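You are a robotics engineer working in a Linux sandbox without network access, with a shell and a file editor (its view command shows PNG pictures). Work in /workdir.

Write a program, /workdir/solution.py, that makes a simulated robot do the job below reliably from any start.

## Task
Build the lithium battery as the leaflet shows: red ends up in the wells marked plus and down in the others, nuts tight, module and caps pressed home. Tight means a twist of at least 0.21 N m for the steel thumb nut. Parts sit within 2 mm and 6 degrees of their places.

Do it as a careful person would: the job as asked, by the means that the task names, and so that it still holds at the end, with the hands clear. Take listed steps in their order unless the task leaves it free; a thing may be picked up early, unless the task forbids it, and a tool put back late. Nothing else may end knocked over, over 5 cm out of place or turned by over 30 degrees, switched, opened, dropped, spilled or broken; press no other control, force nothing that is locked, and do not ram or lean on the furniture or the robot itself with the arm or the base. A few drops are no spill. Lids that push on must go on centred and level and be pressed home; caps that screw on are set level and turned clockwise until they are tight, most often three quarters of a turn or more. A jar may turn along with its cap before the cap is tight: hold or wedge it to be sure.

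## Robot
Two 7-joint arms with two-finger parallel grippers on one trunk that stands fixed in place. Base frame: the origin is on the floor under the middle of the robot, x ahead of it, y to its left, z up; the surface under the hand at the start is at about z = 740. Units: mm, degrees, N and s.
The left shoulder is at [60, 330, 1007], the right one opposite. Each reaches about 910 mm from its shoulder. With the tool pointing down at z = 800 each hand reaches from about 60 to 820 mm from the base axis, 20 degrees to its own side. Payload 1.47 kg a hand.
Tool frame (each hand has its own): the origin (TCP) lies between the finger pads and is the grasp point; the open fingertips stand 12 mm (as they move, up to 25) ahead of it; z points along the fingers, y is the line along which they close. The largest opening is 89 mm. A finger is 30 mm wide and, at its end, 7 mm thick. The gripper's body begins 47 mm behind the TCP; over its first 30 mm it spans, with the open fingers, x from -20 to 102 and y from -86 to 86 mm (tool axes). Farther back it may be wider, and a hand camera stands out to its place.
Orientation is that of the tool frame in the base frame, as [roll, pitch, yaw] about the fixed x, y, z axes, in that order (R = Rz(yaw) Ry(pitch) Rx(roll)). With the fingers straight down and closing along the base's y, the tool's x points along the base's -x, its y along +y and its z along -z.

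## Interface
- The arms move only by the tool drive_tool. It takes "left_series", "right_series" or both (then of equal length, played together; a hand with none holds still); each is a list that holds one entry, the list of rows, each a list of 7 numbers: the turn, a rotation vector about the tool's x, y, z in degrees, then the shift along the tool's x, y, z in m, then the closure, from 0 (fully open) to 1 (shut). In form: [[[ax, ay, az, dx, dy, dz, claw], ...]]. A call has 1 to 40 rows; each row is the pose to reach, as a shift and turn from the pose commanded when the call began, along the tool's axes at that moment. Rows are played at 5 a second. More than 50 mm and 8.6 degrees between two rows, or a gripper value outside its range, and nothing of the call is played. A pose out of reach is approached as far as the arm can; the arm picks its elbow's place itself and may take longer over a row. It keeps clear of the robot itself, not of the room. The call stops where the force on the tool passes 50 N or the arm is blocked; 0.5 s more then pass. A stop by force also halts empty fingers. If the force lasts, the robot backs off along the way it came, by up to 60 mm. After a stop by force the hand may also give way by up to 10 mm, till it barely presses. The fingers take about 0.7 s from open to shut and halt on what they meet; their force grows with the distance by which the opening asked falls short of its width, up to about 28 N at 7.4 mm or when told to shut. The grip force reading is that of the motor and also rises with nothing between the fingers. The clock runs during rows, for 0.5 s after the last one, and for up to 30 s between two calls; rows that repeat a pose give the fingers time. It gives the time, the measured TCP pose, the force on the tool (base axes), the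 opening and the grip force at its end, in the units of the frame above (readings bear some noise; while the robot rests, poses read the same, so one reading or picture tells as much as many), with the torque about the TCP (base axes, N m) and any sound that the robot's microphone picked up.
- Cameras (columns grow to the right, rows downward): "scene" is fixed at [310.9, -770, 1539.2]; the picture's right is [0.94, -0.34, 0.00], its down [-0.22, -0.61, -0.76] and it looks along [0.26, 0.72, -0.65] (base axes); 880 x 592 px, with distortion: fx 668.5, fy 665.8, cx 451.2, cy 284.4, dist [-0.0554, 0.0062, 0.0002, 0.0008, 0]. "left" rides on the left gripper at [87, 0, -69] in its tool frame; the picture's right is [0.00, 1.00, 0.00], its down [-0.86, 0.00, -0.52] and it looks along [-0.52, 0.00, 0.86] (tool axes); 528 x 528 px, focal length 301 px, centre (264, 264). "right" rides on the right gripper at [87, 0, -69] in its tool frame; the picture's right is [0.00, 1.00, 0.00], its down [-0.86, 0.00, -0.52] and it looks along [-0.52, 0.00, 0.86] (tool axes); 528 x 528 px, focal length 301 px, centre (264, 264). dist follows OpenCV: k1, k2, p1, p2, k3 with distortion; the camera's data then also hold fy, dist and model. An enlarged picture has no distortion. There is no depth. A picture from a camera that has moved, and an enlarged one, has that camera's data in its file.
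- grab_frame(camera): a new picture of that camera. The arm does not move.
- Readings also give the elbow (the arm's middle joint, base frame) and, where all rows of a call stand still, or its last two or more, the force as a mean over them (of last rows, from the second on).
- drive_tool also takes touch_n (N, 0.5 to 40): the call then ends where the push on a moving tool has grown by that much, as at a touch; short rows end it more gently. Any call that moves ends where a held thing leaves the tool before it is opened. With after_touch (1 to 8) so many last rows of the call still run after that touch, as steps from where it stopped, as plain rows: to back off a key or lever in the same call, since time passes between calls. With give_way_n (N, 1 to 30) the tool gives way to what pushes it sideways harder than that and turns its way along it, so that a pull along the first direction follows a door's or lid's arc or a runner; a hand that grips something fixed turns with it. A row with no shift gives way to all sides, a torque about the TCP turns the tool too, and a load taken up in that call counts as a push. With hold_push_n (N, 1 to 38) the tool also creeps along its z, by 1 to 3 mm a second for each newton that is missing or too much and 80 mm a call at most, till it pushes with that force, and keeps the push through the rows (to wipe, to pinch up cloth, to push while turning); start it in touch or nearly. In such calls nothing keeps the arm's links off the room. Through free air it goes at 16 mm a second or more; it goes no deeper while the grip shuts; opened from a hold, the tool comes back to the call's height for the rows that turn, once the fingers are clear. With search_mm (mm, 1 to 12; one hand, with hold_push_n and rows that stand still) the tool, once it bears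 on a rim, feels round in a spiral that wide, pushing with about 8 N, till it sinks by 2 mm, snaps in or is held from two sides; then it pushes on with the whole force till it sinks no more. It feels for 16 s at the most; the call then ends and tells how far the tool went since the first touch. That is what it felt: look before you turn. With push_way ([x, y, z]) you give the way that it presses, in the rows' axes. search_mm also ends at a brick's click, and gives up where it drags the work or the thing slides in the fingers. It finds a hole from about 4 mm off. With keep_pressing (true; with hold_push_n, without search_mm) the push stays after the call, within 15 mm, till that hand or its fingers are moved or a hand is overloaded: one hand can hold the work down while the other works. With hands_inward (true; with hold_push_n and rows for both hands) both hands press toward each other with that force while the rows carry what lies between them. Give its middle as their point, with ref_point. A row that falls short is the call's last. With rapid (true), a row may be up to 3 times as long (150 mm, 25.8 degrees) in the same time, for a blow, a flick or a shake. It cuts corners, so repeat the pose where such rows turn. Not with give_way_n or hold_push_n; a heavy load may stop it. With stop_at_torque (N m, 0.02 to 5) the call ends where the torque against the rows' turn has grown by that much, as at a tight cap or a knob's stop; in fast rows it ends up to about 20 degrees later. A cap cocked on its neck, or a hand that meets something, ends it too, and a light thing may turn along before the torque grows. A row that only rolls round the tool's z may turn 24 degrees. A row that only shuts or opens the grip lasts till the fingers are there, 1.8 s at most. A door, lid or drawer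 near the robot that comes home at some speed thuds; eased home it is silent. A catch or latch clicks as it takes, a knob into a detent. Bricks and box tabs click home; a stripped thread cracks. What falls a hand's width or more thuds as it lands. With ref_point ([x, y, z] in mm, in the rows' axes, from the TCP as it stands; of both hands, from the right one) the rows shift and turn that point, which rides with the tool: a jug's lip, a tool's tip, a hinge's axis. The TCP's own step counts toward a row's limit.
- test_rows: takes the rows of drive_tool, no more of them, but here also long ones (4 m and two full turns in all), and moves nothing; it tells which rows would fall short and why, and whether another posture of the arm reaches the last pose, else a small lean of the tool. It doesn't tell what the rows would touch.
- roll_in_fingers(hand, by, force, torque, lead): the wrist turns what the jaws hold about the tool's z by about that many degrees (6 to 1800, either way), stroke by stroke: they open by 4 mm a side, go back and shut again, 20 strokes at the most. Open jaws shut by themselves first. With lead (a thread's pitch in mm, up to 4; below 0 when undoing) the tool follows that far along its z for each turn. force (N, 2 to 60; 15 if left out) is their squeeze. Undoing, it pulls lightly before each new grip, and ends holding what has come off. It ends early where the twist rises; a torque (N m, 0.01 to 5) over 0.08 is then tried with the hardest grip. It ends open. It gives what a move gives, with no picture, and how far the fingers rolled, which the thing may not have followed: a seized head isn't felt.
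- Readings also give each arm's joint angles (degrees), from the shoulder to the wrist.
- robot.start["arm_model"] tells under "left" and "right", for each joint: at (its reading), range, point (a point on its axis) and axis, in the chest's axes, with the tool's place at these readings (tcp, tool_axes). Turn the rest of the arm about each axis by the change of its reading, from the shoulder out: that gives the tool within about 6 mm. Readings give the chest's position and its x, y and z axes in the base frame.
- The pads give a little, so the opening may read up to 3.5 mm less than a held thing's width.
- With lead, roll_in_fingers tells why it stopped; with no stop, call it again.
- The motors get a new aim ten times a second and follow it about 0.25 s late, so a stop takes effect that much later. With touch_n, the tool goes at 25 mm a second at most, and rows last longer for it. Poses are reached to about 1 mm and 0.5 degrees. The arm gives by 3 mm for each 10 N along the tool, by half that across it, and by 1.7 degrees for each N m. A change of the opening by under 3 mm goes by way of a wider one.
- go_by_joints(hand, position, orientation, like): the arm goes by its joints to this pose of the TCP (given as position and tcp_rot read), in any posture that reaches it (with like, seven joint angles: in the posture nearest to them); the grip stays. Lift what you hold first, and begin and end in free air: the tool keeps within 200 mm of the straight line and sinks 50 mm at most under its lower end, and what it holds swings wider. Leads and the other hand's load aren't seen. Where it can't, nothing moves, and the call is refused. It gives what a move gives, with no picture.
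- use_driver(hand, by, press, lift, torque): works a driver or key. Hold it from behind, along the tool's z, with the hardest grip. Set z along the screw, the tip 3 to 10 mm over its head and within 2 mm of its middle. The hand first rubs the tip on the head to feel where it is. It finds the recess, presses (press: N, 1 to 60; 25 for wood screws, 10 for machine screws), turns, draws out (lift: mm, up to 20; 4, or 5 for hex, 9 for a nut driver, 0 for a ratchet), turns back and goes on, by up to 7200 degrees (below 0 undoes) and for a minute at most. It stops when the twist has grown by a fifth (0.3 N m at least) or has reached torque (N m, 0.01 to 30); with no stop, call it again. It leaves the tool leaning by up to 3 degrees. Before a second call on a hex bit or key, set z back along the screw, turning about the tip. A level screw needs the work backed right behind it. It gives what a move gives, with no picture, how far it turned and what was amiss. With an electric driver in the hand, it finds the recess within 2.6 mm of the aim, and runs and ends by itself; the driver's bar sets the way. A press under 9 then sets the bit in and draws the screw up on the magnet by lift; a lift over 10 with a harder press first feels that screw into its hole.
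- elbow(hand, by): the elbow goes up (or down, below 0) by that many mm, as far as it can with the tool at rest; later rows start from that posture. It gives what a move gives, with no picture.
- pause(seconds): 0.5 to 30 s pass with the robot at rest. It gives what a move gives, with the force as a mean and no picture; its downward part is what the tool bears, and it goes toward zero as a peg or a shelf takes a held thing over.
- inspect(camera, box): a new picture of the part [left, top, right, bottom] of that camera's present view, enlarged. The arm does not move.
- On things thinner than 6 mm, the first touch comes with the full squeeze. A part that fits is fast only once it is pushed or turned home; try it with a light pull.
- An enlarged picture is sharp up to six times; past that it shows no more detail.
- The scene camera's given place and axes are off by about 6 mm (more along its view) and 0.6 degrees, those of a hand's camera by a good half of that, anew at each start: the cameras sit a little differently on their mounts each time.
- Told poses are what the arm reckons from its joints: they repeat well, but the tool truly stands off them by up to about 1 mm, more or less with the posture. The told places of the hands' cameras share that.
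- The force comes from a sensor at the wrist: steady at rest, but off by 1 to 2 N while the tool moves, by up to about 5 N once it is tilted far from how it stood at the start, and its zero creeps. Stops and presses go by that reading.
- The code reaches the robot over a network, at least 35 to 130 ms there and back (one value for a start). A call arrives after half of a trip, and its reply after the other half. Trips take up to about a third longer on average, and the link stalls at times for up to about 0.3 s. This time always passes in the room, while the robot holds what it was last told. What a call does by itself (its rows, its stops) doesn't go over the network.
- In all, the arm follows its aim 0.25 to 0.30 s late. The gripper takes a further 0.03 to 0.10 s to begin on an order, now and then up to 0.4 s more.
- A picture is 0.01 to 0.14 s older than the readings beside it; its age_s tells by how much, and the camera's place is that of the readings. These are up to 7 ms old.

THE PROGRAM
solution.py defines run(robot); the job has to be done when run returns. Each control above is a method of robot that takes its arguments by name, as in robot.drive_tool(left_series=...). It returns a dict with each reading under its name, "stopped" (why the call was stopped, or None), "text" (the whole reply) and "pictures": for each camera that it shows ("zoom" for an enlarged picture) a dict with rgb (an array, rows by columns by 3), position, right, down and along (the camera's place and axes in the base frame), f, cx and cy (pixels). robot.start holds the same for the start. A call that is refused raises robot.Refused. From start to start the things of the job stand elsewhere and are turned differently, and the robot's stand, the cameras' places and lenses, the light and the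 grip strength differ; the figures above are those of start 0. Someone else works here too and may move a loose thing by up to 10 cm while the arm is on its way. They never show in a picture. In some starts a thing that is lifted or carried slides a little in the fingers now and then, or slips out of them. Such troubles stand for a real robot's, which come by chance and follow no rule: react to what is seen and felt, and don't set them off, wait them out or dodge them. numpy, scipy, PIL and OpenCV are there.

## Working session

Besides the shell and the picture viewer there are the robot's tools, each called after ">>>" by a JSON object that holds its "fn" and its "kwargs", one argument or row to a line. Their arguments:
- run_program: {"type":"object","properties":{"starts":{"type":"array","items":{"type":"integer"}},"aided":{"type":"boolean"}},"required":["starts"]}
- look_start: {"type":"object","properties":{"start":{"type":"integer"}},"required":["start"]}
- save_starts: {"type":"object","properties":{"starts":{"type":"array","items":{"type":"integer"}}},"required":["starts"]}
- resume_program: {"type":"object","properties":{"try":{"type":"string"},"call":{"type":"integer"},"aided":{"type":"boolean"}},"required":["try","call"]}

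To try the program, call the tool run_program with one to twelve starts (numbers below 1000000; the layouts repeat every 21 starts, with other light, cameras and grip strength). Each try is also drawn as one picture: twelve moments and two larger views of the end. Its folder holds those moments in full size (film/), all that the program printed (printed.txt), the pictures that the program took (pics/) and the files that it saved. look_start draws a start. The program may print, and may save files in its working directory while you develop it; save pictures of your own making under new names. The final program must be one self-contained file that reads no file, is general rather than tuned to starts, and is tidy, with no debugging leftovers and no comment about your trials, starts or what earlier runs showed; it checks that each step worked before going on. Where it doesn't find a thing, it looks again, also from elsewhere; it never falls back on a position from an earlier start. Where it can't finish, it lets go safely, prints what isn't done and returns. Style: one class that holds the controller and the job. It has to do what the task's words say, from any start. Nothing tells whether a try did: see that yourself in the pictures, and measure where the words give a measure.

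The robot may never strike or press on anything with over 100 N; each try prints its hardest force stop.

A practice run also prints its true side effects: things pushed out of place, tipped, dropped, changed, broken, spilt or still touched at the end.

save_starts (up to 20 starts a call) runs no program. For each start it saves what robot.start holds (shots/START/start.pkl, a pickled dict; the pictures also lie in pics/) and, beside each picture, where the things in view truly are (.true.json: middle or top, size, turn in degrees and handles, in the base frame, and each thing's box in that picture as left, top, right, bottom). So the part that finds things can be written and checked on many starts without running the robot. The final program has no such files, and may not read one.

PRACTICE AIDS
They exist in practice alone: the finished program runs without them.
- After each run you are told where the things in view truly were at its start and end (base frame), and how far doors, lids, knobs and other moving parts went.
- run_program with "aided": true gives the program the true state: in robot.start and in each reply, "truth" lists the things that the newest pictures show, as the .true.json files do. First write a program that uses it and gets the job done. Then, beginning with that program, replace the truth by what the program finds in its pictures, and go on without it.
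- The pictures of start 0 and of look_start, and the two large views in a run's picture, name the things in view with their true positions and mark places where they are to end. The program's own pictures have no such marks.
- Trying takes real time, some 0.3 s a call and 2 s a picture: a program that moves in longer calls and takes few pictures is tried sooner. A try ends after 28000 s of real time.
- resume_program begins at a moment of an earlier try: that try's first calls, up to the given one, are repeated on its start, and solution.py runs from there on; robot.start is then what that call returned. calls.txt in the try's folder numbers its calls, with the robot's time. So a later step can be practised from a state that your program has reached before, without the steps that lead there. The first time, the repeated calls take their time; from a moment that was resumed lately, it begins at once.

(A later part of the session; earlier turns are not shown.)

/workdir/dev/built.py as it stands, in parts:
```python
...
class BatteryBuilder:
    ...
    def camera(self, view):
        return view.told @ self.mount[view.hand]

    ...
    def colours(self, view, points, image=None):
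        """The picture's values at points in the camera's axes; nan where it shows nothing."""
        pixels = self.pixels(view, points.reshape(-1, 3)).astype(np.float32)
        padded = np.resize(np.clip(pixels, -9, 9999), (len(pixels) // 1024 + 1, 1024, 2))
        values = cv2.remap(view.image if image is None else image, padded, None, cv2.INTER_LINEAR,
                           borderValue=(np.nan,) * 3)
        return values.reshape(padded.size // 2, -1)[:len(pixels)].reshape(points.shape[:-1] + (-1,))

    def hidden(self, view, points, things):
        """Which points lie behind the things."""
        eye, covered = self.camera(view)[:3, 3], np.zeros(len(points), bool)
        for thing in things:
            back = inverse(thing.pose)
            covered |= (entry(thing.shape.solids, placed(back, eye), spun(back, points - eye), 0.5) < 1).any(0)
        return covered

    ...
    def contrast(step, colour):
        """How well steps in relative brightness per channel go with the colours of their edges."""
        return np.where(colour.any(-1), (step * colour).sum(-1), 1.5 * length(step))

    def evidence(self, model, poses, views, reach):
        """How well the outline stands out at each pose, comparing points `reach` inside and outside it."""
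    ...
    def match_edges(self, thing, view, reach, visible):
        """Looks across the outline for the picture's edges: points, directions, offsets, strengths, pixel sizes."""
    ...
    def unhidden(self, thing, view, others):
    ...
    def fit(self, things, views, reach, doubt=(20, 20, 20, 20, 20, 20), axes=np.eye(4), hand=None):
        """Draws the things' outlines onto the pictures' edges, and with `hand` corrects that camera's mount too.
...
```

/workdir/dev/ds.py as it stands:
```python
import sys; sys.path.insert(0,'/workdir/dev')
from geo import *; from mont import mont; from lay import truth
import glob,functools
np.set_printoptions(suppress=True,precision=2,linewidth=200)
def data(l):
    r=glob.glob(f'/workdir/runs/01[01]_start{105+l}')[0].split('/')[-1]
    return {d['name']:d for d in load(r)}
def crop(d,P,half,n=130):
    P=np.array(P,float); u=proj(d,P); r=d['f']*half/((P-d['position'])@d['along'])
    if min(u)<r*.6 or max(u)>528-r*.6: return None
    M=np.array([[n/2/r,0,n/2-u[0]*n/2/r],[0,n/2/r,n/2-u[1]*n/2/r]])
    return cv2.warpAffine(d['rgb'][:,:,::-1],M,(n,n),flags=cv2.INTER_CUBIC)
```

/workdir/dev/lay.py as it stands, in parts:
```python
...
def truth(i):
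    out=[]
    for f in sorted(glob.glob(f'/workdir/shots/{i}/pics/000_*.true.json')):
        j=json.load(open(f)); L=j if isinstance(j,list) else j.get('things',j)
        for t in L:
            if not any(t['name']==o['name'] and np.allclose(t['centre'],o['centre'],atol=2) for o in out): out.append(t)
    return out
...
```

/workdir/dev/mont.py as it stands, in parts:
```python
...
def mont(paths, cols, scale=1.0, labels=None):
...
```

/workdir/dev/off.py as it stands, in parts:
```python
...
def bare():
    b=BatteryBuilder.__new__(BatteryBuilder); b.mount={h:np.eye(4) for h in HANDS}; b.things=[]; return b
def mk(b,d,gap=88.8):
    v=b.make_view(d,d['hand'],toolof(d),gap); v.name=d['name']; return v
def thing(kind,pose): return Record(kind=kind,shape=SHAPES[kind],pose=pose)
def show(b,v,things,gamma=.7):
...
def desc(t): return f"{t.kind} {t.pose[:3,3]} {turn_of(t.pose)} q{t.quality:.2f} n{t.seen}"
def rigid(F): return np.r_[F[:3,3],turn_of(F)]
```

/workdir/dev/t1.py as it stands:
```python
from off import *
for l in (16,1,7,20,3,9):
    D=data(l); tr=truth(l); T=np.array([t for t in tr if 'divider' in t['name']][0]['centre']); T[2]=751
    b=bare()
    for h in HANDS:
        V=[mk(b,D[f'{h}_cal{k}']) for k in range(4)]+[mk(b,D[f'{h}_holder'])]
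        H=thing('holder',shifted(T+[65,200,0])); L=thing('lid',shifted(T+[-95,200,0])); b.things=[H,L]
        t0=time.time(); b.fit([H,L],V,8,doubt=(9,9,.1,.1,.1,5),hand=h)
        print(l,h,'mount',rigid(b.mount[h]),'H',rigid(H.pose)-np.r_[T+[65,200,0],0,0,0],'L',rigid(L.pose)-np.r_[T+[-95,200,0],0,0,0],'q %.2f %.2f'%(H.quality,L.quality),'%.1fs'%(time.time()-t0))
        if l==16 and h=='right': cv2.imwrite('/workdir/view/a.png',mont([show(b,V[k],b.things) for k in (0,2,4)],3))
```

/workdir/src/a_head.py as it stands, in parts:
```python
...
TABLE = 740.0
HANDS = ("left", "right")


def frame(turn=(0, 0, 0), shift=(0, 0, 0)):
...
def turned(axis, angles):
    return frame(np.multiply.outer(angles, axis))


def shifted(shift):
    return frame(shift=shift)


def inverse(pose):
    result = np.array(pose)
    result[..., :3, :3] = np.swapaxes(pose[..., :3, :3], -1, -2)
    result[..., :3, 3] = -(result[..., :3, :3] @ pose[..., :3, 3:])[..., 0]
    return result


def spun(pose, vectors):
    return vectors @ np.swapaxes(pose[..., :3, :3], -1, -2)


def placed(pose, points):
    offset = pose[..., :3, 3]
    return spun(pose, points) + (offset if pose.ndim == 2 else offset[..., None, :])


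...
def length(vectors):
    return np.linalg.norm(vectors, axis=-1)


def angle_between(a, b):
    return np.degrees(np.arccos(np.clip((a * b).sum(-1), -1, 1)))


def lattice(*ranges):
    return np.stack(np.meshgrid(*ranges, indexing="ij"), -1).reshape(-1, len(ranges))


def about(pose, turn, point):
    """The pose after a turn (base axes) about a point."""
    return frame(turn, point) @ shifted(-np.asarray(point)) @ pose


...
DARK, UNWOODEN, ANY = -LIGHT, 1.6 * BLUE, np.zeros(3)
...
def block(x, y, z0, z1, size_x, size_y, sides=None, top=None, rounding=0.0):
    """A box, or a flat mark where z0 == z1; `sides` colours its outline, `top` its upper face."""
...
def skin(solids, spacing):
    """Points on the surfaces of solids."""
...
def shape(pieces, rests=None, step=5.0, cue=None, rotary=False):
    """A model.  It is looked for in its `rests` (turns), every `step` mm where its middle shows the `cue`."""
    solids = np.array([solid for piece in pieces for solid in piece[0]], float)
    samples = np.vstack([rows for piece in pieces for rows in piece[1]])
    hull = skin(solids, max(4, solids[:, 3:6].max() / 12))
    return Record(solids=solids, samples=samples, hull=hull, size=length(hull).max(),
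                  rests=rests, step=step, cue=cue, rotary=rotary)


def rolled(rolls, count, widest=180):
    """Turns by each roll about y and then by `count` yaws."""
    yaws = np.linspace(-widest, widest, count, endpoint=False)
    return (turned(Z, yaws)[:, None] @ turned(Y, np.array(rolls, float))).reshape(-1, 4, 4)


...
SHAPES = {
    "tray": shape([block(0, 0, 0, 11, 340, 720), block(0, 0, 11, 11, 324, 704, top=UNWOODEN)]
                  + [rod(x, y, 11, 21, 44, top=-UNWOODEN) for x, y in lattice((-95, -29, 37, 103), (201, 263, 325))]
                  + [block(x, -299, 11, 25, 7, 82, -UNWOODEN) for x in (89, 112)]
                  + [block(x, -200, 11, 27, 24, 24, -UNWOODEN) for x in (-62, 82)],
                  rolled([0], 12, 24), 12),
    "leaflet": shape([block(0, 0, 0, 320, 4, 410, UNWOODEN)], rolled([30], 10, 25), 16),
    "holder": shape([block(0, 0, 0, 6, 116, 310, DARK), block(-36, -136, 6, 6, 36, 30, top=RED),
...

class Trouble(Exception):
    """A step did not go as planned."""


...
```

View /workdir/view/a.png

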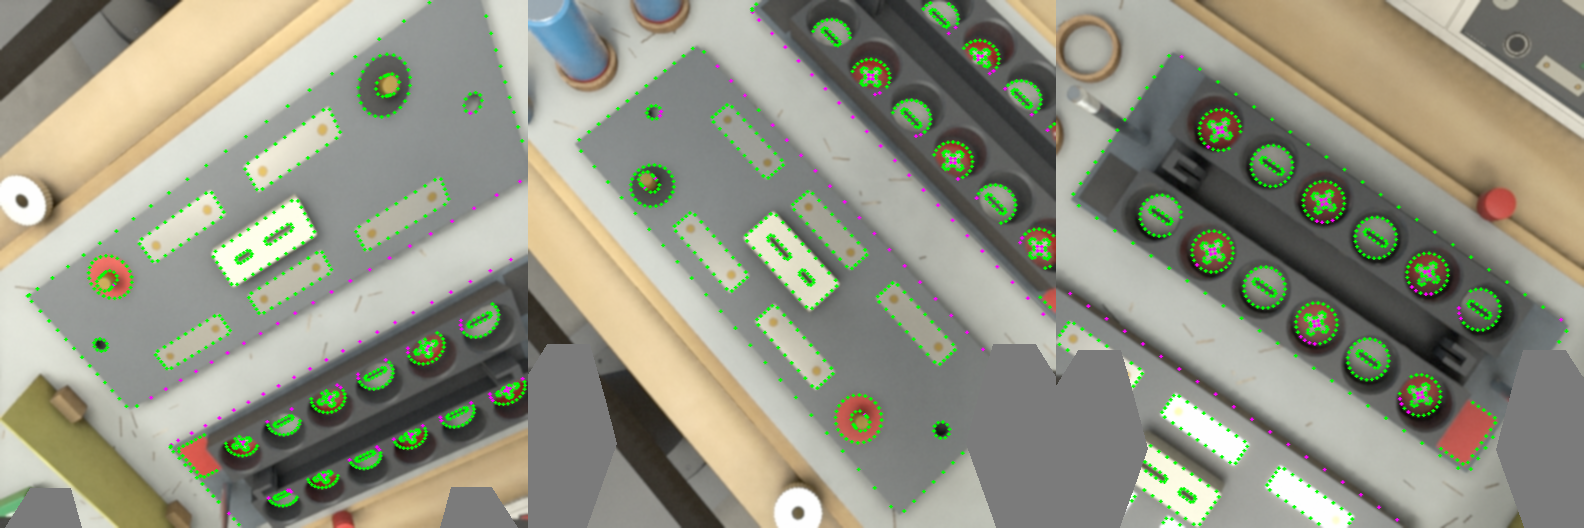

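```bash
cd /workdir && cat > dev/t2.py <<'E'
from off import *
def rms(b,things,V):
    r=[]
    for t in things:
        for v in V:
            m=b.unhidden(t,v,b.things)
            if m.any():
                P,O,off,st,px=b.match_edges(t,v,.8,m); r+=list(np.minimum(abs(off[st>.9]),.5))
    return np.mean(r)
for l,h in ((16,'right'),(16,'left'),(7,'right'),(3,'left'),(9,'right')):
    D=data(l); tr=truth(l); T=np.array([t for t in tr if 'divider' in t['name']][0]['centre']); T[2]=751
    print(l,h,D[f'{h}_cal0']['f'],D['R_first']['f'],[ (np.round(D[f'{h}_cal{k}']['position']),round(D[f'{h}_cal{k}']['f'])) for k in range(4)])
    for s in (.97,.98,.99,1,1.01,1.02,1.03):
        b=bare()
        V=[mk(b,D[f'{h}_cal{k}']) for k in range(4)]+[mk(b,D[f'{h}_holder'])]
        for v in V: v.f*=s
        H=thing('holder',shifted(T+[65,200,0])); L=thing('lid',shifted(T+[-95,200,0])); b.things=[H,L]
        b.fit([H,L],V,8,doubt=(9,9,.1,.1,.1,5),hand=h)
        print('   ',s,rigid(b.mount[h]),'%.4f'%rms(b,b.things,V))
E
python3 dev/t2.py
```

```text
16 right 469.6 300.6 [(array([ 267.,   -2., 1088.]), 470), (array([ 382.,   24., 1084.]), 478), (array([ 294.,  -73., 1092.]), 498), (array([ 368.,  -92., 1088.]), 471)]
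    0.97 [ 1.07 -0.08 23.35 -0.13  0.03 -0.31] 0.2795
    0.98 [ 0.9  -0.27 20.32 -0.17  0.07 -0.3 ] 0.2583
    0.99 [ 0.76 -0.62 17.31 -0.23  0.09 -0.31] 0.2420
    1 [ 0.51 -1.03 14.35 -0.3   0.14 -0.31] 0.2375
    1.01 [ 0.25 -1.46 11.4  -0.38  0.19 -0.31] 0.2468
    1.02 [-0.03 -1.93  8.46 -0.46  0.24 -0.32] 0.2661
    1.03 [-0.24 -2.38  5.47 -0.53  0.28 -0.33] 0.2862
16 left 468.2 300.6 [(array([ 372.,   10., 1088.]), 468), (array([ 374., -108., 1083.]), 478), (array([ 298.,   -1., 1092.]), 498), (array([ 263.,  -67., 1088.]), 471)]
    0.97 [-2.67  0.42 15.67  0.35  0.22  0.02] 0.2693
    0.98 [-2.44  0.31 12.62  0.33  0.17  0.02] 0.2529
    0.99 [-2.18  0.01  9.58  0.27  0.13  0.03] 0.2405
    1 [-1.97 -0.41  6.55  0.2   0.08  0.03] 0.2444
    1.01 [-1.84 -0.9   3.5   0.11  0.06  0.04] 0.2589
    1.02 [-1.75 -1.42  0.43  0.02  0.04  0.05] 0.2739
    1.03 [-1.67 -1.93 -2.66 -0.07  0.02  0.06] 0.2892
7 right 469.6 300.6 [(array([ 483.,  -35., 1088.]), 470), (array([ 600.,  -50., 1084.]), 478), (array([ 484., -111., 1092.]), 498), (array([ 545., -154., 1088.]), 471)]
    0.97 [ 0.83  2.46  1.89  0.22 -0.26  0.44] 0.2656
    0.98 [ 0.67  2.31 -1.36  0.19 -0.22  0.44] 0.2453
    0.99 [ 0.5   2.05 -4.57  0.14 -0.19  0.43] 0.2233
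    1 [ 0.32  1.74 -7.71  0.09 -0.15  0.43] 0.2128
    1.01 [  0.16   1.44 -10.85   0.04  -0.12   0.43] 0.2258
    1.02 [  0.04   1.22 -14.05  -0.    -0.1    0.43] 0.2489
    1.03 [ -0.09   1.1  -17.31  -0.03  -0.07   0.43] 0.2678
3 left 469.6 300.6 [(array([ 371.,   10., 1087.]), 470), (array([ 374., -108., 1084.]), 477), (array([ 296.,   -1., 1092.]), 498), (array([ 263.,  -68., 1087.]), 470)]
    0.97 [-2.94 -1.79  2.96  0.06 -0.03 -0.05] 0.2425
    0.98 [-2.76 -1.94 -0.26  0.03 -0.06 -0.04] 0.2237
    0.99 [-2.5  -2.3  -3.41 -0.03 -0.11 -0.04] 0.2186
    1 [-2.28 -2.82 -6.51 -0.12 -0.15 -0.04] 0.2307
    1.01 [-2.18 -3.49 -9.63 -0.23 -0.17 -0.03] 0.2489
    1.02 [ -2.06  -4.15 -12.79  -0.34  -0.2   -0.02] 0.2695
    1.03 [ -1.9   -4.72 -15.97  -0.43  -0.22  -0.02] 0.2892
9 right 471.0 300.6 [(array([ 374.,    7., 1088.]), 471), (array([ 491.,   14., 1084.]), 478), (array([ 388.,  -68., 1092.]), 498), (array([ 457.,  -98., 1089.]), 470)]
    0.97 [-4.4   1.5  14.24 -0.13 -0.05 -0.17] 0.2362
    0.98 [-4.62  1.48 11.11 -0.14 -0.01 -0.17] 0.2147
    0.99 [-4.87  1.34  8.04 -0.16  0.04 -0.17] 0.1936
    1 [-5.06  0.97  5.   -0.23  0.08 -0.17] 0.1911
    1.01 [-5.25  0.56  1.94 -0.29  0.11 -0.17] 0.2080
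    1.02 [-5.43  0.11 -1.13 -0.37  0.15 -0.18] 0.2337
    1.03 [-5.61 -0.37 -4.22 -0.45  0.18 -0.18] 0.2577
```

```bash
cd /workdir && cat dev/p7.py dev/lay.py; cat dev/model.py | head -c 2500; python3 - <<'E'
import sys; sys.path.insert(0,'dev')
from ds import *
for t in truth(16): print(t)
E
```

```text
def run(robot):
    import io, contextlib
    with contextlib.redirect_stdout(open('out.txt','w')): bad=go(robot)
    print(bad)
def go(robot):
    d=Dev2(robot); bad=[]
    def J(h,p,R):
        if d.arm[h].ik(np.array(p,float),R.as_matrix()) is None: bad.append(('noik',h,np.round(p))); return
        r=d.jgo(h,p,R)
        if r is None or r['stopped']: bad.append((h,np.round(p),r and r['stopped']))
    T=np.array([t for t in robot.start['truth'] if 'divider' in t['name']][0]['centre']); H=T+[65,200,-24]
    lid=np.array([t for t in robot.start['truth'] if 'lid' in t['name']][0]['centre'])
    def cam(c,hd,tilt): R=ori(hd,tilt); return np.array(c,float)-R.apply([87,0,-69]),R
    A=d.arm['left']; q=np.array(d.r['left_joint angles']); q[0]+=20; q[6]+=30
    J('right',*cam([560,-200,1270],0,10)); d.frame('right','R_first')
    p,R=A.fk(q)[:2]
    r=robot.go_by_joints(hand='left',position=p.tolist(),orientation=Rot.from_matrix(R).as_euler('xyz',degrees=True).tolist(),like=q.tolist()); d.r.update(r)
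    J('left',[520,200,1100],ori(0,0)); J('left',[450,330,1100],ori(0,0))
    for h,s in (('right',-1),('left',1)):
        az=np.degrees(np.arctan2(lid[1]-s*330,lid[0]-60))
        for k,(dh,tilt,slant,dist) in enumerate([(100,0,12,330),(0,0,15,330),(0,40,-8,330),(-100,0,12,330)]):
            J(h,*viewpose(lid,az+dh,tilt,slant,dist)); d.zoom(h,lid,175,f'{h}_cal{k}')
        c=H+[0,0,330]; v=c[:2]-[60,s*330]; n=np.linalg.norm(v); c[:2]-=v/n*max(0,n-700)
        J(h,*cam(c,np.degrees(np.arctan2(v[1],v[0])),31)); d.zoom(h,H,175,f'{h}_holder')
        Z=H+([-55,215,0] if s>0 else [-55,-215,0])
        for k,(dx,dy) in enumerate([(60,-s*70),(20,s*110)]):
            J(h,*cam(Z+[dx,dy,500],0,12)); d.frame(h,f'{h}_zone{k}_full')
            if s>0: d.zoom(h,Z,270,f'{h}_zone{k}')
            else:
                for i,(a,b) in enumerate([(1,1),(1,-1),(-1,1),(-1,-1)]): d.zoom(h,Z+[a*120,b*120,0],135,f'{h}_zone{k}_{i}')
        if s<0: J(h,[450,-330,1100],ori(0,0))
    return bad
import json,glob,numpy as np
def truth(i):
    out=[]
    for f in sorted(glob.glob(f'/workdir/shots/{i}/pics/000_*.true.json')):
        j=json.load(open(f)); L=j if isinstance(j,list) else j.get('things',j)
        for t in L:
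            if not any(t['name']==o['name'] and np.allclose(t['centre'],o['centre'],atol=2) for o in out): out.append(t)
    return out
if __name__=='__main__':
  for i in range(21):
    L=truth(i); T=np.array([t for t in L if 'divider' in t['name']][0]['centre'])
    s=f'{i}: T{T[:2].round().astype(int).tolist()} '
    for t in L:
        c=np.array(t['centre']); n=t['name'].split()[-1]
        if n=='divider': continue
        if n=='cell' and t.get('tilt',0)>150: continue
        s+=f"{n[0]}({c[0]:.0f},{c[1]:.0f},{c[2]-740:.0f}"+(f",t{t.get('tilt',0):.0f}" if t.get('tilt',0)>3 else '')+(f",y{t.get('yaw',0):.0f}" if n in('lid','module') else '')+') '
    print(s)
ARM_MODEL={'left': {'at': [72.1, -25.77, -42.25, 122.51, -17.36, 77.7, -143.28], 'range': [[-175.0, 175.0], [-116.0, 118.0], [-175.0, 175.0], [-3.0, 181.0], [-175.0, 175.0], [-95.0, 178.0], [-175.0, 175.0]], 'point': [[60.0, 330.0, 0.0], [60.0, 330.0, 0.0], [20.9, 451.2, 263.9], [65.2, 428.7, 280.8], [360.2, 238.2, 280.2], [360.2, 238.2, 280.2], [421.2, 192.8, 183.2]], 'axis': [[0.0, 0.0, -1.0], [0.9516, 0.3073, 0.0], [0.1336, -0.4137, -0.9006], [0.5184, 0.8037, -0.2922], [-0.7841, 0.5831, 0.2127], [0.5966, 0.8025, -0.0008], [0.0002, 0.0009, 1.0]], 'slides': [False, False, False, False, False, False, False], 'tcp': [421.1, 192.7, 33.4], 'tool_axes': [[-1.0, -0.0016, 0.0002], [-0.0016, 1.0, -0.0009], [-0.0002, -0.0009, -1.0]]}, 'right': {'at': [92.07, -37.41, -52.39, 117.55, -28.87, 87.72, -132.62], 'range': [[-175.0, 175.0], [-116.0, 118.0], [-175.0, 175.0], [-3.0, 181.0], [-175.0, 175.0], [-95.0, 178.0], [-175.0, 175.0]], 'point': [[60.0, -330.0, 0.0], [60.0, -330.0, 0.0], [66.4, -507.9, 232.7], [107.1, -480.9, 252.2], [367.9, -252.3, 306.8], [367.9, -252.3, 306.8], [419.5, -196.3, 209.9]], 'axis': [[0.0, 0.0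, 1.0], [-0.9993, -0.0362, 0.0], [0.022, -0.6071, 0.7943], [-0.6327, 0.6067, 0.4812], [0.6761, 0.7358, -0.0386], [-0.7363, 0.6766, -0.0014], [0.0018, -0.0002, -1.0]], 'slides': [False, False, False, False, False, False, False], 'tcp': [419.8, -196.4, 60.1], 'tool_axes': [[-1.0, -0.0007, -0.0018], [-0.0007, 1.0, -0.0002], [0.0018, -0.0002, -1.0]]}}
{'name': 'lithium cell', 'centre': [573.0, 242.0, 786.0], 'size': [32.0, 32.0, 70.0], 'yaw': 34.0, 'tilt': 0, 'foot_top_z': [751.0, 821.0], 'box': [287, 273, 317, 321]}
{'name': 'lithium cell', 'centre': [269.0, 356.0, 775.0], 'size': [32.0, 32.0, 70.0], 'yaw': -7.0, 'tilt': 0, 'foot_top_z': [740.0, 810.0], 'box': [421, 0, 500, 31]}
{'name': 'lithium cell', 'centre': [315.0, 162.0, 786.0], 'size': [32.0, 32.0, 70.0], 'yaw': 25.0, 'tilt': 180, 'foot_top_z': [751.0, 821.0], 'box': [207, 37, 251, 86]}
{'name': 'lithium cell', 'centre': [381.0, 286.0, 786.0], 'size': [32.0, 32.0, 70.0], 'yaw': -166.0, 'tilt': 180, 'foot_top_z': [751.0, 821.0], 'box': [335, 122, 385, 168]}
{'name': 'lithium cell', 'centre': [384.0, 363.0, 775.0], 'size': [32.0, 32.0, 70.0], 'yaw': -127.0, 'tilt': 0, 'foot_top_z': [740.0, 810.0], 'box': [399, 124, 462, 169]}
{'name': 'lithium cell', 'centre': [381.0, 162.0, 786.0], 'size': [32.0, 32.0, 70.0], 'yaw': 51.0, 'tilt': 180, 'foot_top_z': [751.0, 821.0], 'box': [214, 121, 252, 167]}
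{'name': 'lithium cell', 'centre': [504.0, 371.0, 775.0], 'size': [32.0, 32.0, 70.0], 'yaw': 6.0, 'tilt': 0, 'foot_top_z': [740.0, 810.0], 'box': [384, 223, 433, 271]}
{'name': 'lithium cell', 'centre': [447.0, 224.0, 786.0], 'size': [32.0, 32.0, 70.0], 'yaw': 44.0, 'tilt': 180, 'foot_top_z': [751.0, 821.0], 'box': [277, 183, 311, 231]}
{'name': 'lithium cell', 'centre': [447.0, 162.0, 786.0], 'size': [32.0, 32.0, 70.0], 'yaw': -51.0, 'tilt': 180, 'foot_top_z': [751.0, 821.0], 'box': [219, 183, 253, 231]}
{'name': 'lithium cell', 'centre': [596.0, 154.0, 775.0], 'size': [32.0, 32.0, 70.0], 'yaw': 152.0, 'tilt': 0, 'foot_top_z': [740.0, 810.0], 'box': [223, 283, 249, 329]}
{'name': 'lithium cell', 'centre': [513.0, 224.0, 786.0], 'size': [32.0, 32.0, 70.0], 'yaw': -3.0, 'tilt': 180, 'foot_top_z': [751.0, 821.0], 'box': [276, 234, 306, 283]}
{'name': 'lithium cell', 'centre': [253.0, 170.0, 786.0], 'size': [32.0, 32.0, 70.0], 'yaw': 5.0, 'tilt': 0, 'foot_top_z': [751.0, 821.0], 'box': [230, 0, 252, 6]}
{'name': 'cell divider', 'centre': [420.0, -239.0, 784.0], 'size': [200.0, 2.0, 66.0], 'yaw': 0.0, 'tilt': 0, 'foot_top_z': [751.0, 817.0]}
{'name': 'contact lid', 'centre': [325.0, -39.0, 765.0], 'size': [310.0, 106.0, 28.0], 'yaw': -90.0, 'tilt': 0, 'foot_top_z': [751.0, 779.0], 'box': [0, 6, 194, 136]}
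{'name': 'steel thumb nut', 'centre': [228.0, -153.0, 751.0], 'size': [28.0, 28.0, 22.0], 'yaw': 117.0, 'tilt': 0, 'foot_top_z': [740.0, 762.0]}
{'name': 'steel thumb nut', 'centre': [291.0, -417.0, 751.0], 'size': [28.0, 28.0, 22.0], 'yaw': 51.0, 'tilt': 0, 'foot_top_z': [740.0, 762.0]}
```

```bash
cd /workdir && python3 - <<'E'
import sys; sys.path.insert(0,'dev')
from ds import *
ims=[]
for l in (16,0):
    D=data(l)
    for n in ('R_first','left_zone0_full','left_zone1_full','right_zone0_full','right_zone1_full'):
        ims.append(D[n]['rgb'][:,:,::-1].copy())
print(list(D))
cv2.imwrite('view/a.png',mont(ims,5,.7))
E
```

```text
['R_first', 'right_cal0', 'right_cal1', 'right_cal2', 'right_cal3', 'right_holder', 'right_zone0_full', 'right_zone0_0', 'right_zone0_1', 'right_zone0_2', 'right_zone0_3', 'right_zone1_full', 'right_zone1_0', 'right_zone1_1', 'right_zone1_2', 'right_zone1_3', 'left_cal0', 'left_cal1', 'left_cal2', 'left_cal3', 'left_holder', 'left_zone0_full', 'left_zone0', 'left_zone1_full', 'left_zone1']
```

View /workdir/view/a.png

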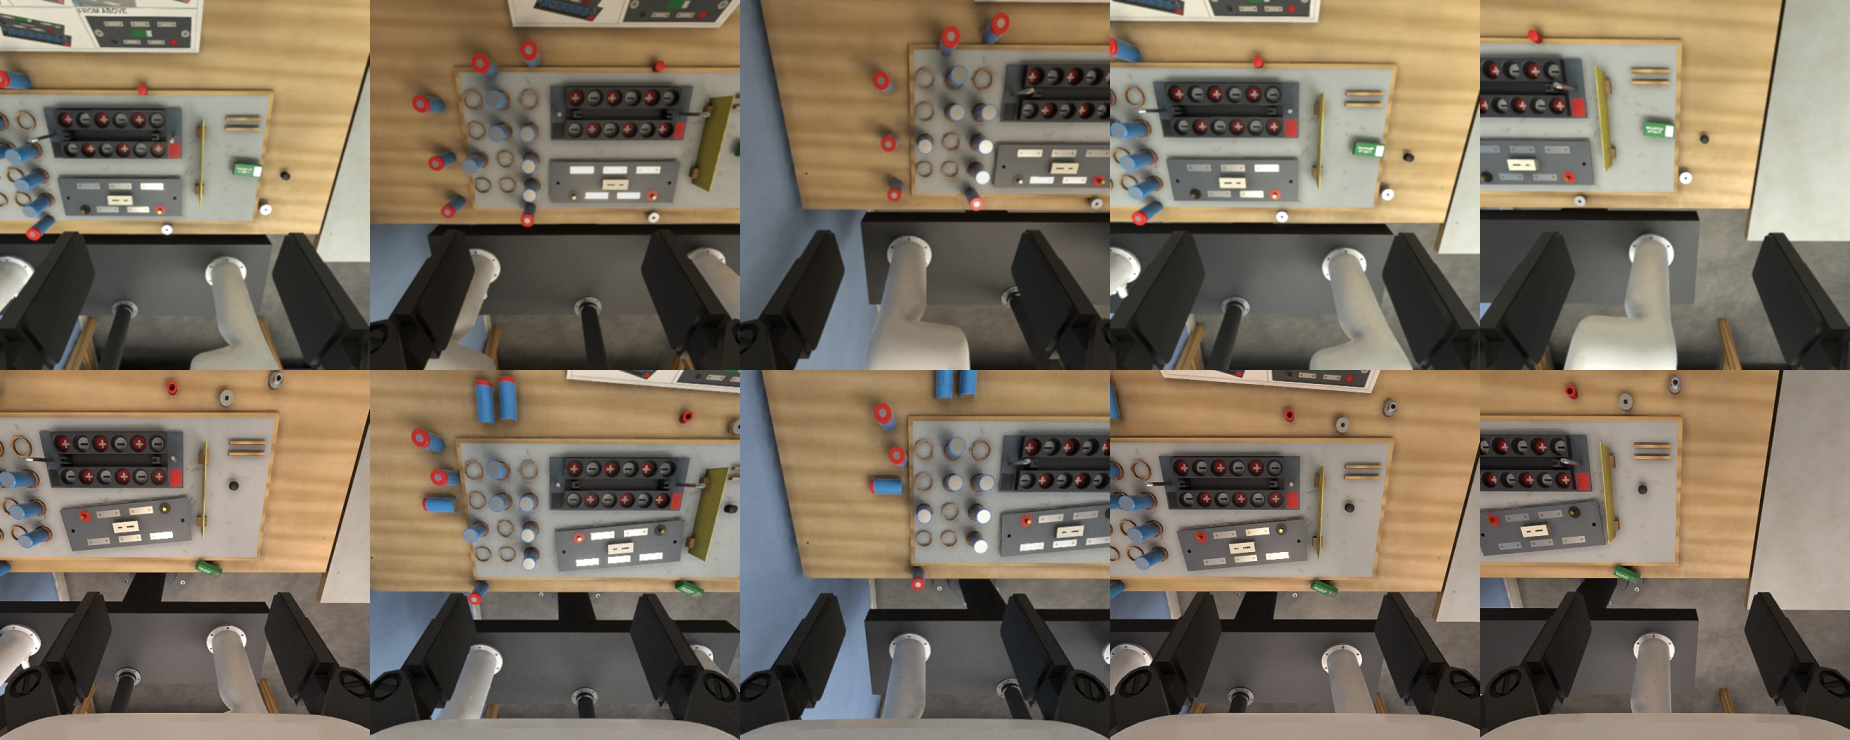

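```bash
cd /workdir
python3 - <<'E'
import re
s=open('src/a_head.py').read()
s=s.replace('''    hull = skin(solids, max(4, solids[:, 3:6].max() / 12))
    return Record(solids=solids, samples=samples, hull=hull, size=length(hull).max(),
                  rests=rests, step=step, cue=cue, rotary=rotary)''','''    hull = skin(solids, max(4, solids[:, 3:6].max() / 12))
    return Record(solids=solids, samples=samples, hull=hull, size=length(hull).max(),
                  corners=[skin([solid], 12 if solid[6] else 999) for solid in solids],
                  rests=rests, step=step, cue=cue, rotary=rotary)''')
s=s.replace('''"leaflet": shape([block(0, 0, 0, 320, 4, 410, UNWOODEN)], rolled([30], 10, 25), 16),''',
'''"leaflet": shape([([], block(0, 0, 0, 320, 4, 410, UNWOODEN)[1])]
                     + [block(0, 0, z, z + 20, 4, 410) for z in range(0, 320, 20)], rolled([30], 10, 25), 16),''')
s=s.replace('''class Trouble(Exception):''','''class Relief:
    """The heights of things on a 1 mm grid over the workplace."""
    ORIGIN, SIZE = np.array([-100, -900]), np.array([1300, 1800])

    def __init__(self, things):
        tops = [placed(thing.pose, corners) for thing in things for corners in thing.shape.corners]
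        heights = np.full(self.SIZE, TABLE, np.float32)
        for points in sorted(tops, key=lambda points: points[:, 2].max()):
            polygon = cv2.convexHull(((points[:, :2] - self.ORIGIN)[:, ::-1] * 8).astype(np.int32))
            cv2.fillConvexPoly(heights, polygon, points[:, 2].max(), shift=3)
        self.maps = {0: heights}

    def under(self, points, margin=0):
        """The greatest height within `margin` of each point."""
        if margin not in self.maps:
            disc = cv2.getStructuringElement(cv2.MORPH_ELLIPSE, (2 * margin + 1,) * 2)
            self.maps[margin] = cv2.dilate(self.maps[0], disc)
        cells = np.clip((points[..., :2] - self.ORIGIN + 0.5).astype(int), 0, self.SIZE - 1)
        return self.maps[margin][cells[..., 0], cells[..., 1]]

    def clearance(self, poses, points, margin):
        """How far the points are above everything, at each pose."""
        points = placed(poses, points)
        return (points[..., 2] - self.under(points, margin)).min(-1)


class Trouble(Exception):''')
open('src/a_head.py','w').write(s)
E
cat > src/d_find.py <<'E'
    def floor(self, points):
        """The height of the bare table or tray under points."""
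        heights = np.full(points.shape[:-1], TABLE)
        for tray in self.of_kind("tray"):
            board = tray.shape.solids[0]
            heights[(abs(placed(inverse(tray.pose), points)[..., :2]) < board[3:5]).all(-1)] += 2 * board[5]
        return heights

    def of_kind(self, kind):
        return [thing for thing in self.things if thing.kind == kind]

    def settle(self, thing):
        """Puts a thing exactly on its nearest rest, if it all but lies so."""
        ups = thing.shape.rests[:, 2, :3]
        up = thing.pose[2, :3]
        if thing.shape.rotary:
            ups = ups[:, 2:] * Z + length(ups[:, :2])[:, None] * np.r_[up[:2], 0] / (length(up[:2]) + 1e-9)
        nearest = ups[angle_between(ups, up).argmin()]
        pose = about(thing.pose, np.degrees(np.cross(spun(thing.pose, nearest), Z)), thing.pose[:3, 3])
        hull = placed(pose, thing.shape.hull)
        above = (hull[:, 2] - self.floor(hull)).min()
        if angle_between(nearest, up) < 7 and abs(above) < 2.5:
            thing.pose = shifted(-above * Z) @ pose

    def stands_out(self, model, spots, views):
        """How much more of the model's cue colour each spot shows than its surroundings."""
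        around = turned(Z, np.arange(0, 360, 45))[:, :3, 0]
        probes = np.r_[[0 * Z], around[::2] * model.step, around * 1.25 * model.size]
        strength = np.zeros((len(views), len(spots)))
        for view, row in zip(views, strength):
            points = placed(inverse(self.camera(view)), spots)
            inside = np.flatnonzero(np.isfinite(self.colours(view, points)[:, 0]))
            values = np.log(self.colours(view, points[inside, None] + spun(inverse(self.camera(view)), probes)))
            steps = np.nan_to_num(self.contrast(values[:, :5, None] - values[:, None, 5:], model.cue))
            row[inside] = np.sort(steps, -1)[..., 2].max(-1)
            strong = np.flatnonzero(row > 0.2)
            row[strong] *= ~self.hidden(view, spots[strong], self.things)
        return np.sort(strength, 0)[-2:].sum(0)

    def search(self, kind, views, centre, radius, count=1):
        """Adds up to `count` things of a kind that the views show within `radius` of a point, and returns them."""
        model = SHAPES[kind]
        spots = lattice(*[c + np.arange(-r, r + 1, model.step) for c, r in zip(centre, np.resize(radius, 2))], [0.0])
        spots[:, 2] = self.floor(spots) if kind not in ("tray", "leaflet") else TABLE
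        heights = -spun(model.rests, model.hull)[..., 2].min(1)
        if model.cue is not None:
            cue = self.stands_out(model, spots + max(heights.mean(), 20) * Z, views)
            spots = spots[np.argsort(-cue)[:min(200 + 150 * count, (cue > 0.1).sum())]]
        poses = np.repeat(model.rests[None], len(spots), 0)
        poses[..., :3, 3] = spots[:, None] + np.outer(heights, Z)
        poses = poses.reshape(-1, 4, 4)
        scores = self.evidence(model, poses, views, 0.7 * model.step)
        trials = []
        while len(trials) < 6 + 2 * count and scores.max(initial=0) > 0:
            best = poses[scores.argmax()]
            alike = angle_between(poses[:, :3, 2], best[:3, 2]) + angle_between(poses[:, :3, 0], best[:3, 0]) / 2 < 45
            near = length(poses[:, :2, 3] - best[:2, 3]) < max(3 * model.step, 0.7 * model.size)
            rival = any(length(t.pose[:2, 3] - best[:2, 3]) < 0.7 * model.size for t in trials)
            scores[near & (alike | (scores < 0.8 * scores.max()))] = 0
            trials.append(Record(kind=kind, shape=model, pose=best))
            count += 0 * rival
        for trial in trials:
            self.polish(trial, views)
        found = []
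        for trial in sorted(trials, key=lambda trial: -trial.merit):
            if len(found) < count and self.sure(trial) and not any(self.overlap(trial, thing) for thing in self.things):
                found.append(trial)
                self.things.append(trial)
        return found

    def polish(self, thing, views):
        """Refines a rough pose on its rest."""
        model, dice = thing.shape, np.random.default_rng(0)
        for scale in (0.6, 0.3):
            moves = dice.normal(size=(120, 3)) * [model.step, model.step, 12] * scale * (np.arange(120) > 0)[:, None]
            poses = turned(Z, moves[:, 2]) @ thing.pose
            poses[:, :3, 3] = thing.pose[:3, 3] + moves * [1, 1, 0]
            thing.pose = poses[self.evidence(model, poses, views, model.step * scale).argmax()]
        self.fit([thing], views, 0.6 * model.step, RESTING)

    @staticmethod
    def sure(thing):
        return thing.quality > 0.3 and thing.seen > 12

    @staticmethod
    def overlap(thing, other):
        """Whether a good part of a thing lies inside another."""
        points = placed(inverse(other.pose) @ thing.pose, 0.7 * thing.shape.hull)
        solids = other.shape.solids[:1 if other.kind == "tray" else None, None]
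        offsets = abs(points - solids[..., :3]) / solids[..., 3:6]
        inside = (offsets < 1).all(-1) & (length(offsets[..., :2]) * solids[..., 6] < 1)
        return inside.any(0).mean() > 0.12

E
python3 - <<'E'
s=open('/workdir/src/a_head.py').read()
s=s.replace('''HANDS = ("left", "right")
''','''HANDS = ("left", "right")
RESTING = (9, 9, 0.2, 0.3, 0.3, 12)  # how far a resting thing's pose may be off: shifts, then turns
''')
open('/workdir/src/a_head.py','w').write(s)
E
cat > dev/t3.py <<'E'
from off import *
import pickle
def station(l,verbose=True):
    D=data(l); b=bare(); t0=time.time()
    V0=[mk(b,D['R_first'])]
    H,=b.search('holder',V0,(590,-10),(170,170)); t1=time.time()
    L,=b.search('lid',V0+[mk(b,D['right_zone0_full'])],H.pose[:2,3]-[130,0],(200,200)); t2=time.time()
    if verbose: print(l,desc(H),desc(L),'%.1f %.1f'%(t1-t0,t2-t1))
    for h in HANDS:
        V=[mk(b,D[f'{h}_cal{k}']) for k in range(4)]+[mk(b,D[f'{h}_holder'])]
        b.fit([H,L],V,8,doubt=(9,9,.1,.1,.1,5),hand=h)
    return D,b
if __name__=='__main__':
    for l in range(21):
        D,b=station(l); pickle.dump((b.mount,[(t.kind,t.pose) for t in b.things]),open(f'/workdir/dev/st{l}.pkl','wb'))
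        print('      ',[desc(t) for t in b.things])
E
python3 dev/t3.py
```

```text
0 holder [585.89 -39.65 740.1 ] [ 0.31 -0.05 -0.2 ] q0.95 n606 lid [437.21 -55.77 740.1 ] [  -0.19    0.62 -174.79] q0.88 n752 1.9 1.7
       ['holder [587.94 -38.1  740.21] [ 0.24 -0.12  0.2 ] q0.59 n2088', 'lid [439.53 -55.06 740.28] [  -0.24    0.73 -174.21] q0.61 n1682']
1 holder [581.21 -32.84 740.09] [ 0.31 -0.04 -0.02] q0.86 n602 lid [417.77 -32.98 740.09] [ 0.4   0.14 -0.2 ] q0.87 n752 2.0 1.7
       ['holder [588.26 -36.9  740.16] [ 0.27 -0.1   0.21] q0.58 n1936', 'lid [425.27 -37.49 740.29] [0.42 0.19 0.38] q0.54 n1627']
2 holder [530.52 -87.38 740.08] [0.22 0.02 0.14] q0.95 n614 lid [368.42 -87.4  740.1 ] [ 0.3   0.16 -0.08] q0.93 n752 1.8 1.7
       ['holder [537.16 -87.64 740.17] [ 0.16 -0.02  0.16] q0.64 n1926', 'lid [374.92 -87.85 740.28] [0.31 0.22 0.3 ] q0.61 n1636']
3 holder [486.65 -35.43 740.08] [0.3  0.05 0.1 ] q0.93 n605 lid [325.02 -35.99 740.11] [ 0.35  0.13 -0.06] q0.91 n751 1.8 1.5
       ['holder [487.59 -37.42 740.17] [0.28 0.02 0.23] q0.61 n1923', 'lid [325.1  -37.82 740.26] [0.3  0.15 0.37] q0.57 n1644']
4 holder [640.04 -37.1  740.07] [ 0.27 -0.07  0.06] q0.71 n587 lid [474.11 -37.65 740.09] [ 0.31  0.08 -0.37] q0.69 n752 1.7 1.5
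       ['holder [637.68 -37.67 740.14] [ 0.22 -0.13  0.18] q0.60 n1831', 'lid [474.72 -38.33 740.3 ] [0.32 0.14 0.47] q0.57 n1609']
5 holder [585.78 -34.96 740.02] [ 0.06 -0.04  0.01] q0.95 n602 lid [425.69 -35.5  740.02] [ 0.01 -0.02 -0.03] q0.95 n752 1.7 1.6
       ['holder [587.51 -37.53 740.12] [ 0.03 -0.1   0.25] q0.58 n1972', 'lid [424.74 -37.96 740.2 ] [-0.02  0.04  0.41] q0.58 n1649']
6 holder [534.05 -86.04 740.08] [ 0.21  0.02 -0.37] q0.94 n614 lid [371.7  -84.87 740.08] [ 0.3   0.12 -0.63] q0.91 n752 1.7 1.5
       ['holder [535.99 -85.62 740.12] [ 0.14  0.02 -0.19] q0.68 n1872', 'lid [376.25 -84.98 740.16] [ 0.23  0.14 -0.27] q0.64 n1627']
7 holder [683.62 -87.29 740.05] [ 0.12 -0.07  0.41] q0.91 n585 lid [522.11 -89.2  740.08] [0.19 0.07 0.41] q0.93 n748 1.7 1.7
       ['holder [688.14 -88.92 740.09] [ 0.11 -0.14  0.12] q0.62 n1923', 'lid [525.22 -89.28 740.29] [0.18 0.1  0.32] q0.59 n1619']
8 holder [486.92 -34.66 740.08] [0.3  0.07 0.16] q0.88 n605 lid [324.09 -35.28 740.1 ] [ 0.38  0.14 -0.15] q0.86 n751 1.7 1.5
       ['holder [487.44 -38.53 740.2 ] [0.23 0.02 0.16] q0.65 n1906', 'lid [325.21 -38.95 740.27] [0.44 0.18 0.48] q0.57 n1632']
9 holder [590.71 -37.72 740.08] [ 0.21 -0.05 -0.33] q0.73 n606 lid [424.78 -37.04 740.09] [ 0.33  0.16 -0.46] q0.73 n752 1.7 1.6
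       ['holder [587.21 -36.53 740.14] [ 0.22 -0.1   0.24] q0.62 n1829', 'lid [424.4  -36.94 740.26] [0.32 0.19 0.46] q0.56 n1619']
10 holder [584.09 -90.12 740.05] [ 0.1  -0.02  0.14] q0.96 n615 lid [423.23 -90.48 740.05] [0.14 0.05 0.02] q0.94 n752 1.7 1.7
       ['holder [586.86 -87.29 740.14] [ 0.07 -0.08  0.24] q0.66 n1911', 'lid [424.2  -87.97 740.25] [0.13 0.1  0.5 ] q0.59 n1640']
11 holder [585.98 -36.82 740.09] [ 0.27 -0.04  0.02] q0.81 n606 lid [421.53 -37.25 740.1 ] [ 0.38  0.17 -0.21] q0.83 n752 1.7 1.6
       ['holder [586.84 -37.36 740.16] [ 0.22 -0.11  0.35] q0.64 n1867', 'lid [424.28 -38.29 740.29] [0.43 0.23 0.51] q0.59 n1599']
12 holder [581.82 -32.24 740.08] [ 0.29 -0.03  0.05] q0.87 n602 lid [418.25 -32.27 740.09] [ 0.41  0.13 -0.04] q0.85 n752 1.7 1.6
       ['holder [587.22 -36.66 740.12] [ 0.28 -0.01  0.13] q0.61 n1940', 'lid [424.41 -37.17 740.21] [0.43 0.15 0.5 ] q0.57 n1630']
13 holder [689.1   16.91 740.08] [ 0.38 -0.12 -0.03] q0.86 n541 lid [524.34  16.59 740.13] [ 0.41  0.05 -0.12] q0.79 n752 1.6 1.5
       ['holder [687.67  12.25 740.15] [ 0.35 -0.18  0.13] q0.61 n1888', 'lid [524.7   11.19 740.34] [0.43 0.11 0.7 ] q0.58 n1626']
14 holder [483.73 -34.9  740.08] [0.27 0.07 0.14] q0.85 n605 lid [320.64 -35.48 740.1 ] [ 0.35  0.16 -0.09] q0.79 n751 1.7 1.5
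       ['holder [487.82 -36.42 740.18] [0.23 0.01 0.16] q0.59 n1906', 'lid [325.32 -36.46 740.27] [0.44 0.21 0.43] q0.56 n1634']
15 holder [684.1   13.48 740.07] [ 0.31 -0.09 -0.33] q0.91 n543 lid [521.38  14.4  740.13] [ 0.41  0.07 -0.37] q0.92 n752 1.6 1.3
       ['holder [686.4   14.79 740.1 ] [ 0.26 -0.06 -0.54] q0.68 n1877', 'lid [526.63  16.2  740.24] [ 0.38  0.09 -0.54] q0.63 n1641']
16 holder [492.41 -29.06 740.04] [ 0.17  0.02 -0.62] q0.48 n597 lid [324.45 -26.28 740.04] [ 0.27  0.19 -0.52] q0.61 n751 1.7 1.4
       ['holder [488.02 -37.61 740.15] [ 0.13  0.02 -0.32] q0.52 n1829', 'lid [326.86 -36.8  740.14] [0.27 0.2  0.38] q0.47 n1595']
17 holder [682.89 -37.76 740.09] [ 0.33 -0.12  0.04] q0.87 n569 lid [490.13 -34.32 740.13] [ 0.39  0.07 12.25] q0.85 n743 1.6 1.4
       ['holder [689.49 -37.78 740.15] [ 0.28 -0.12 -0.15] q0.56 n1589', 'lid [497.07 -36.76 740.21] [ 0.29  0.08 12.73] q0.68 n1521']
18 holder [584.97   9.15 740.05] [ 0.13 -0.03 -0.03] q0.92 n580 lid [354.38   9.45 740.07] [ 0.25  0.11 -1.03] q0.86 n726 1.6 1.4
       ['holder [590.21  11.96 740.14] [ 0.04 -0.02  0.07] q0.71 n1110', 'lid [357.72   9.67 740.05] [ 0.14  0.07 -0.19] q0.66 n1495']
19 holder [638.6  -32.09 740.06] [ 0.17 -0.04  0.09] q0.63 n598 lid [471.89 -31.33 740.08] [ 0.29  0.06 -0.05] q0.55 n752 1.7 1.4
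       ['holder [637.59 -37.66 740.15] [ 0.12 -0.1   0.08] q0.57 n1846', 'lid [474.81 -37.4  740.26] [0.32 0.11 0.3 ] q0.55 n1613']
20 holder [643.21  67.07 740.06] [ 0.27 -0.06  0.05] q0.74 n506 lid [476.88  65.61 740.08] [ 0.29  0.05 -0.  ] q0.61 n749 1.6 1.6
       ['holder [638.36  62.72 740.12] [ 0.22 -0.13  0.26] q0.59 n1831', 'lid [475.83  62.22 740.29] [0.33 0.1  0.44] q0.60 n1623']
```

```bash
cd /workdir && cat > dev/t3.py <<'E'
from off import *
import pickle
def station(l,verbose=True):
    D=data(l); b=bare(); t0=time.time()
    V0=[mk(b,D['R_first']),mk(b,D['left_zone0_full'])]
    T,=b.search('tray',V0,(510,0),(170,170)); t1=time.time()
    H,=b.search('holder',V0,placed(T.pose,75*X)[:2],110)
    L,=b.search('lid',V0,placed(T.pose,-85*X)[:2],140); t2=time.time()
    q=T.quality,H.quality,L.quality
    for h in HANDS:
        V=[mk(b,D[f'{h}_cal{k}']) for k in range(4)]+[mk(b,D[f'{h}_holder'])]
        for t in (T,H,L): b.settle(t)
        b.fit([T,H,L],V,8,doubt=(9,9,.1,.1,.1,5),hand=h)
    V=[mk(b,D[n]) for n in ('R_first','left_zone0_full','right_zone0_full','left_zone1_full')]
    F=b.search('leaflet',V,placed(T.pose,260*X)[:2],(80,350))
    if verbose: print(l,np.array(q),'%.1f %.1f'%(t1-t0,t2-t1),[desc(t) for t in [T]+F])
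    return D,b,V
if __name__=='__main__':
    ims=[]
    for l in range(21):
        D,b,V=station(l); pickle.dump((b.mount,[(t.kind,t.pose) for t in b.things]),open(f'/workdir/dev/st{l}.pkl','wb'))
        if l in (0,7,16): ims+=[show(b,v,b.things) for v in V[:2]]
    cv2.imwrite('/workdir/view/a.png',mont(ims,3))
E
python3 dev/t3.py
```

```text
0 [0.55 0.66 0.69] 0.6 2.8 ['tray [512.07 -41.89 739.85] [-0.42 -0.16  0.35] q0.49 n367', 'leaflet [ 777.35 -123.28  741.  ] [ 0.79 29.99 -2.94] q0.71 n52']
1 [0.48 0.59 0.52] 0.7 2.9 ['tray [511.76 -39.89 739.92] [-0.3  -0.12  0.25] q0.54 n371', 'leaflet [756.21 -79.3  741.  ] [ 1.79 29.96 -6.66] q0.95 n73']Traceback (most recent call last):
  File "/workdir/dev/t3.py", line 21, in <module>
    D,b,V=station(l); pickle.dump((b.mount,[(t.kind,t.pose) for t in b.things]),open(f'/workdir/dev/st{l}.pkl','wb'))
          ~~~~~~~^^^
  File "/workdir/dev/t3.py", line 7, in station
    H,=b.search('holder',V0,placed(T.pose,75*X)[:2],110)
    ^^
ValueError: not enough values to unpack (expected 1, got 0)
```

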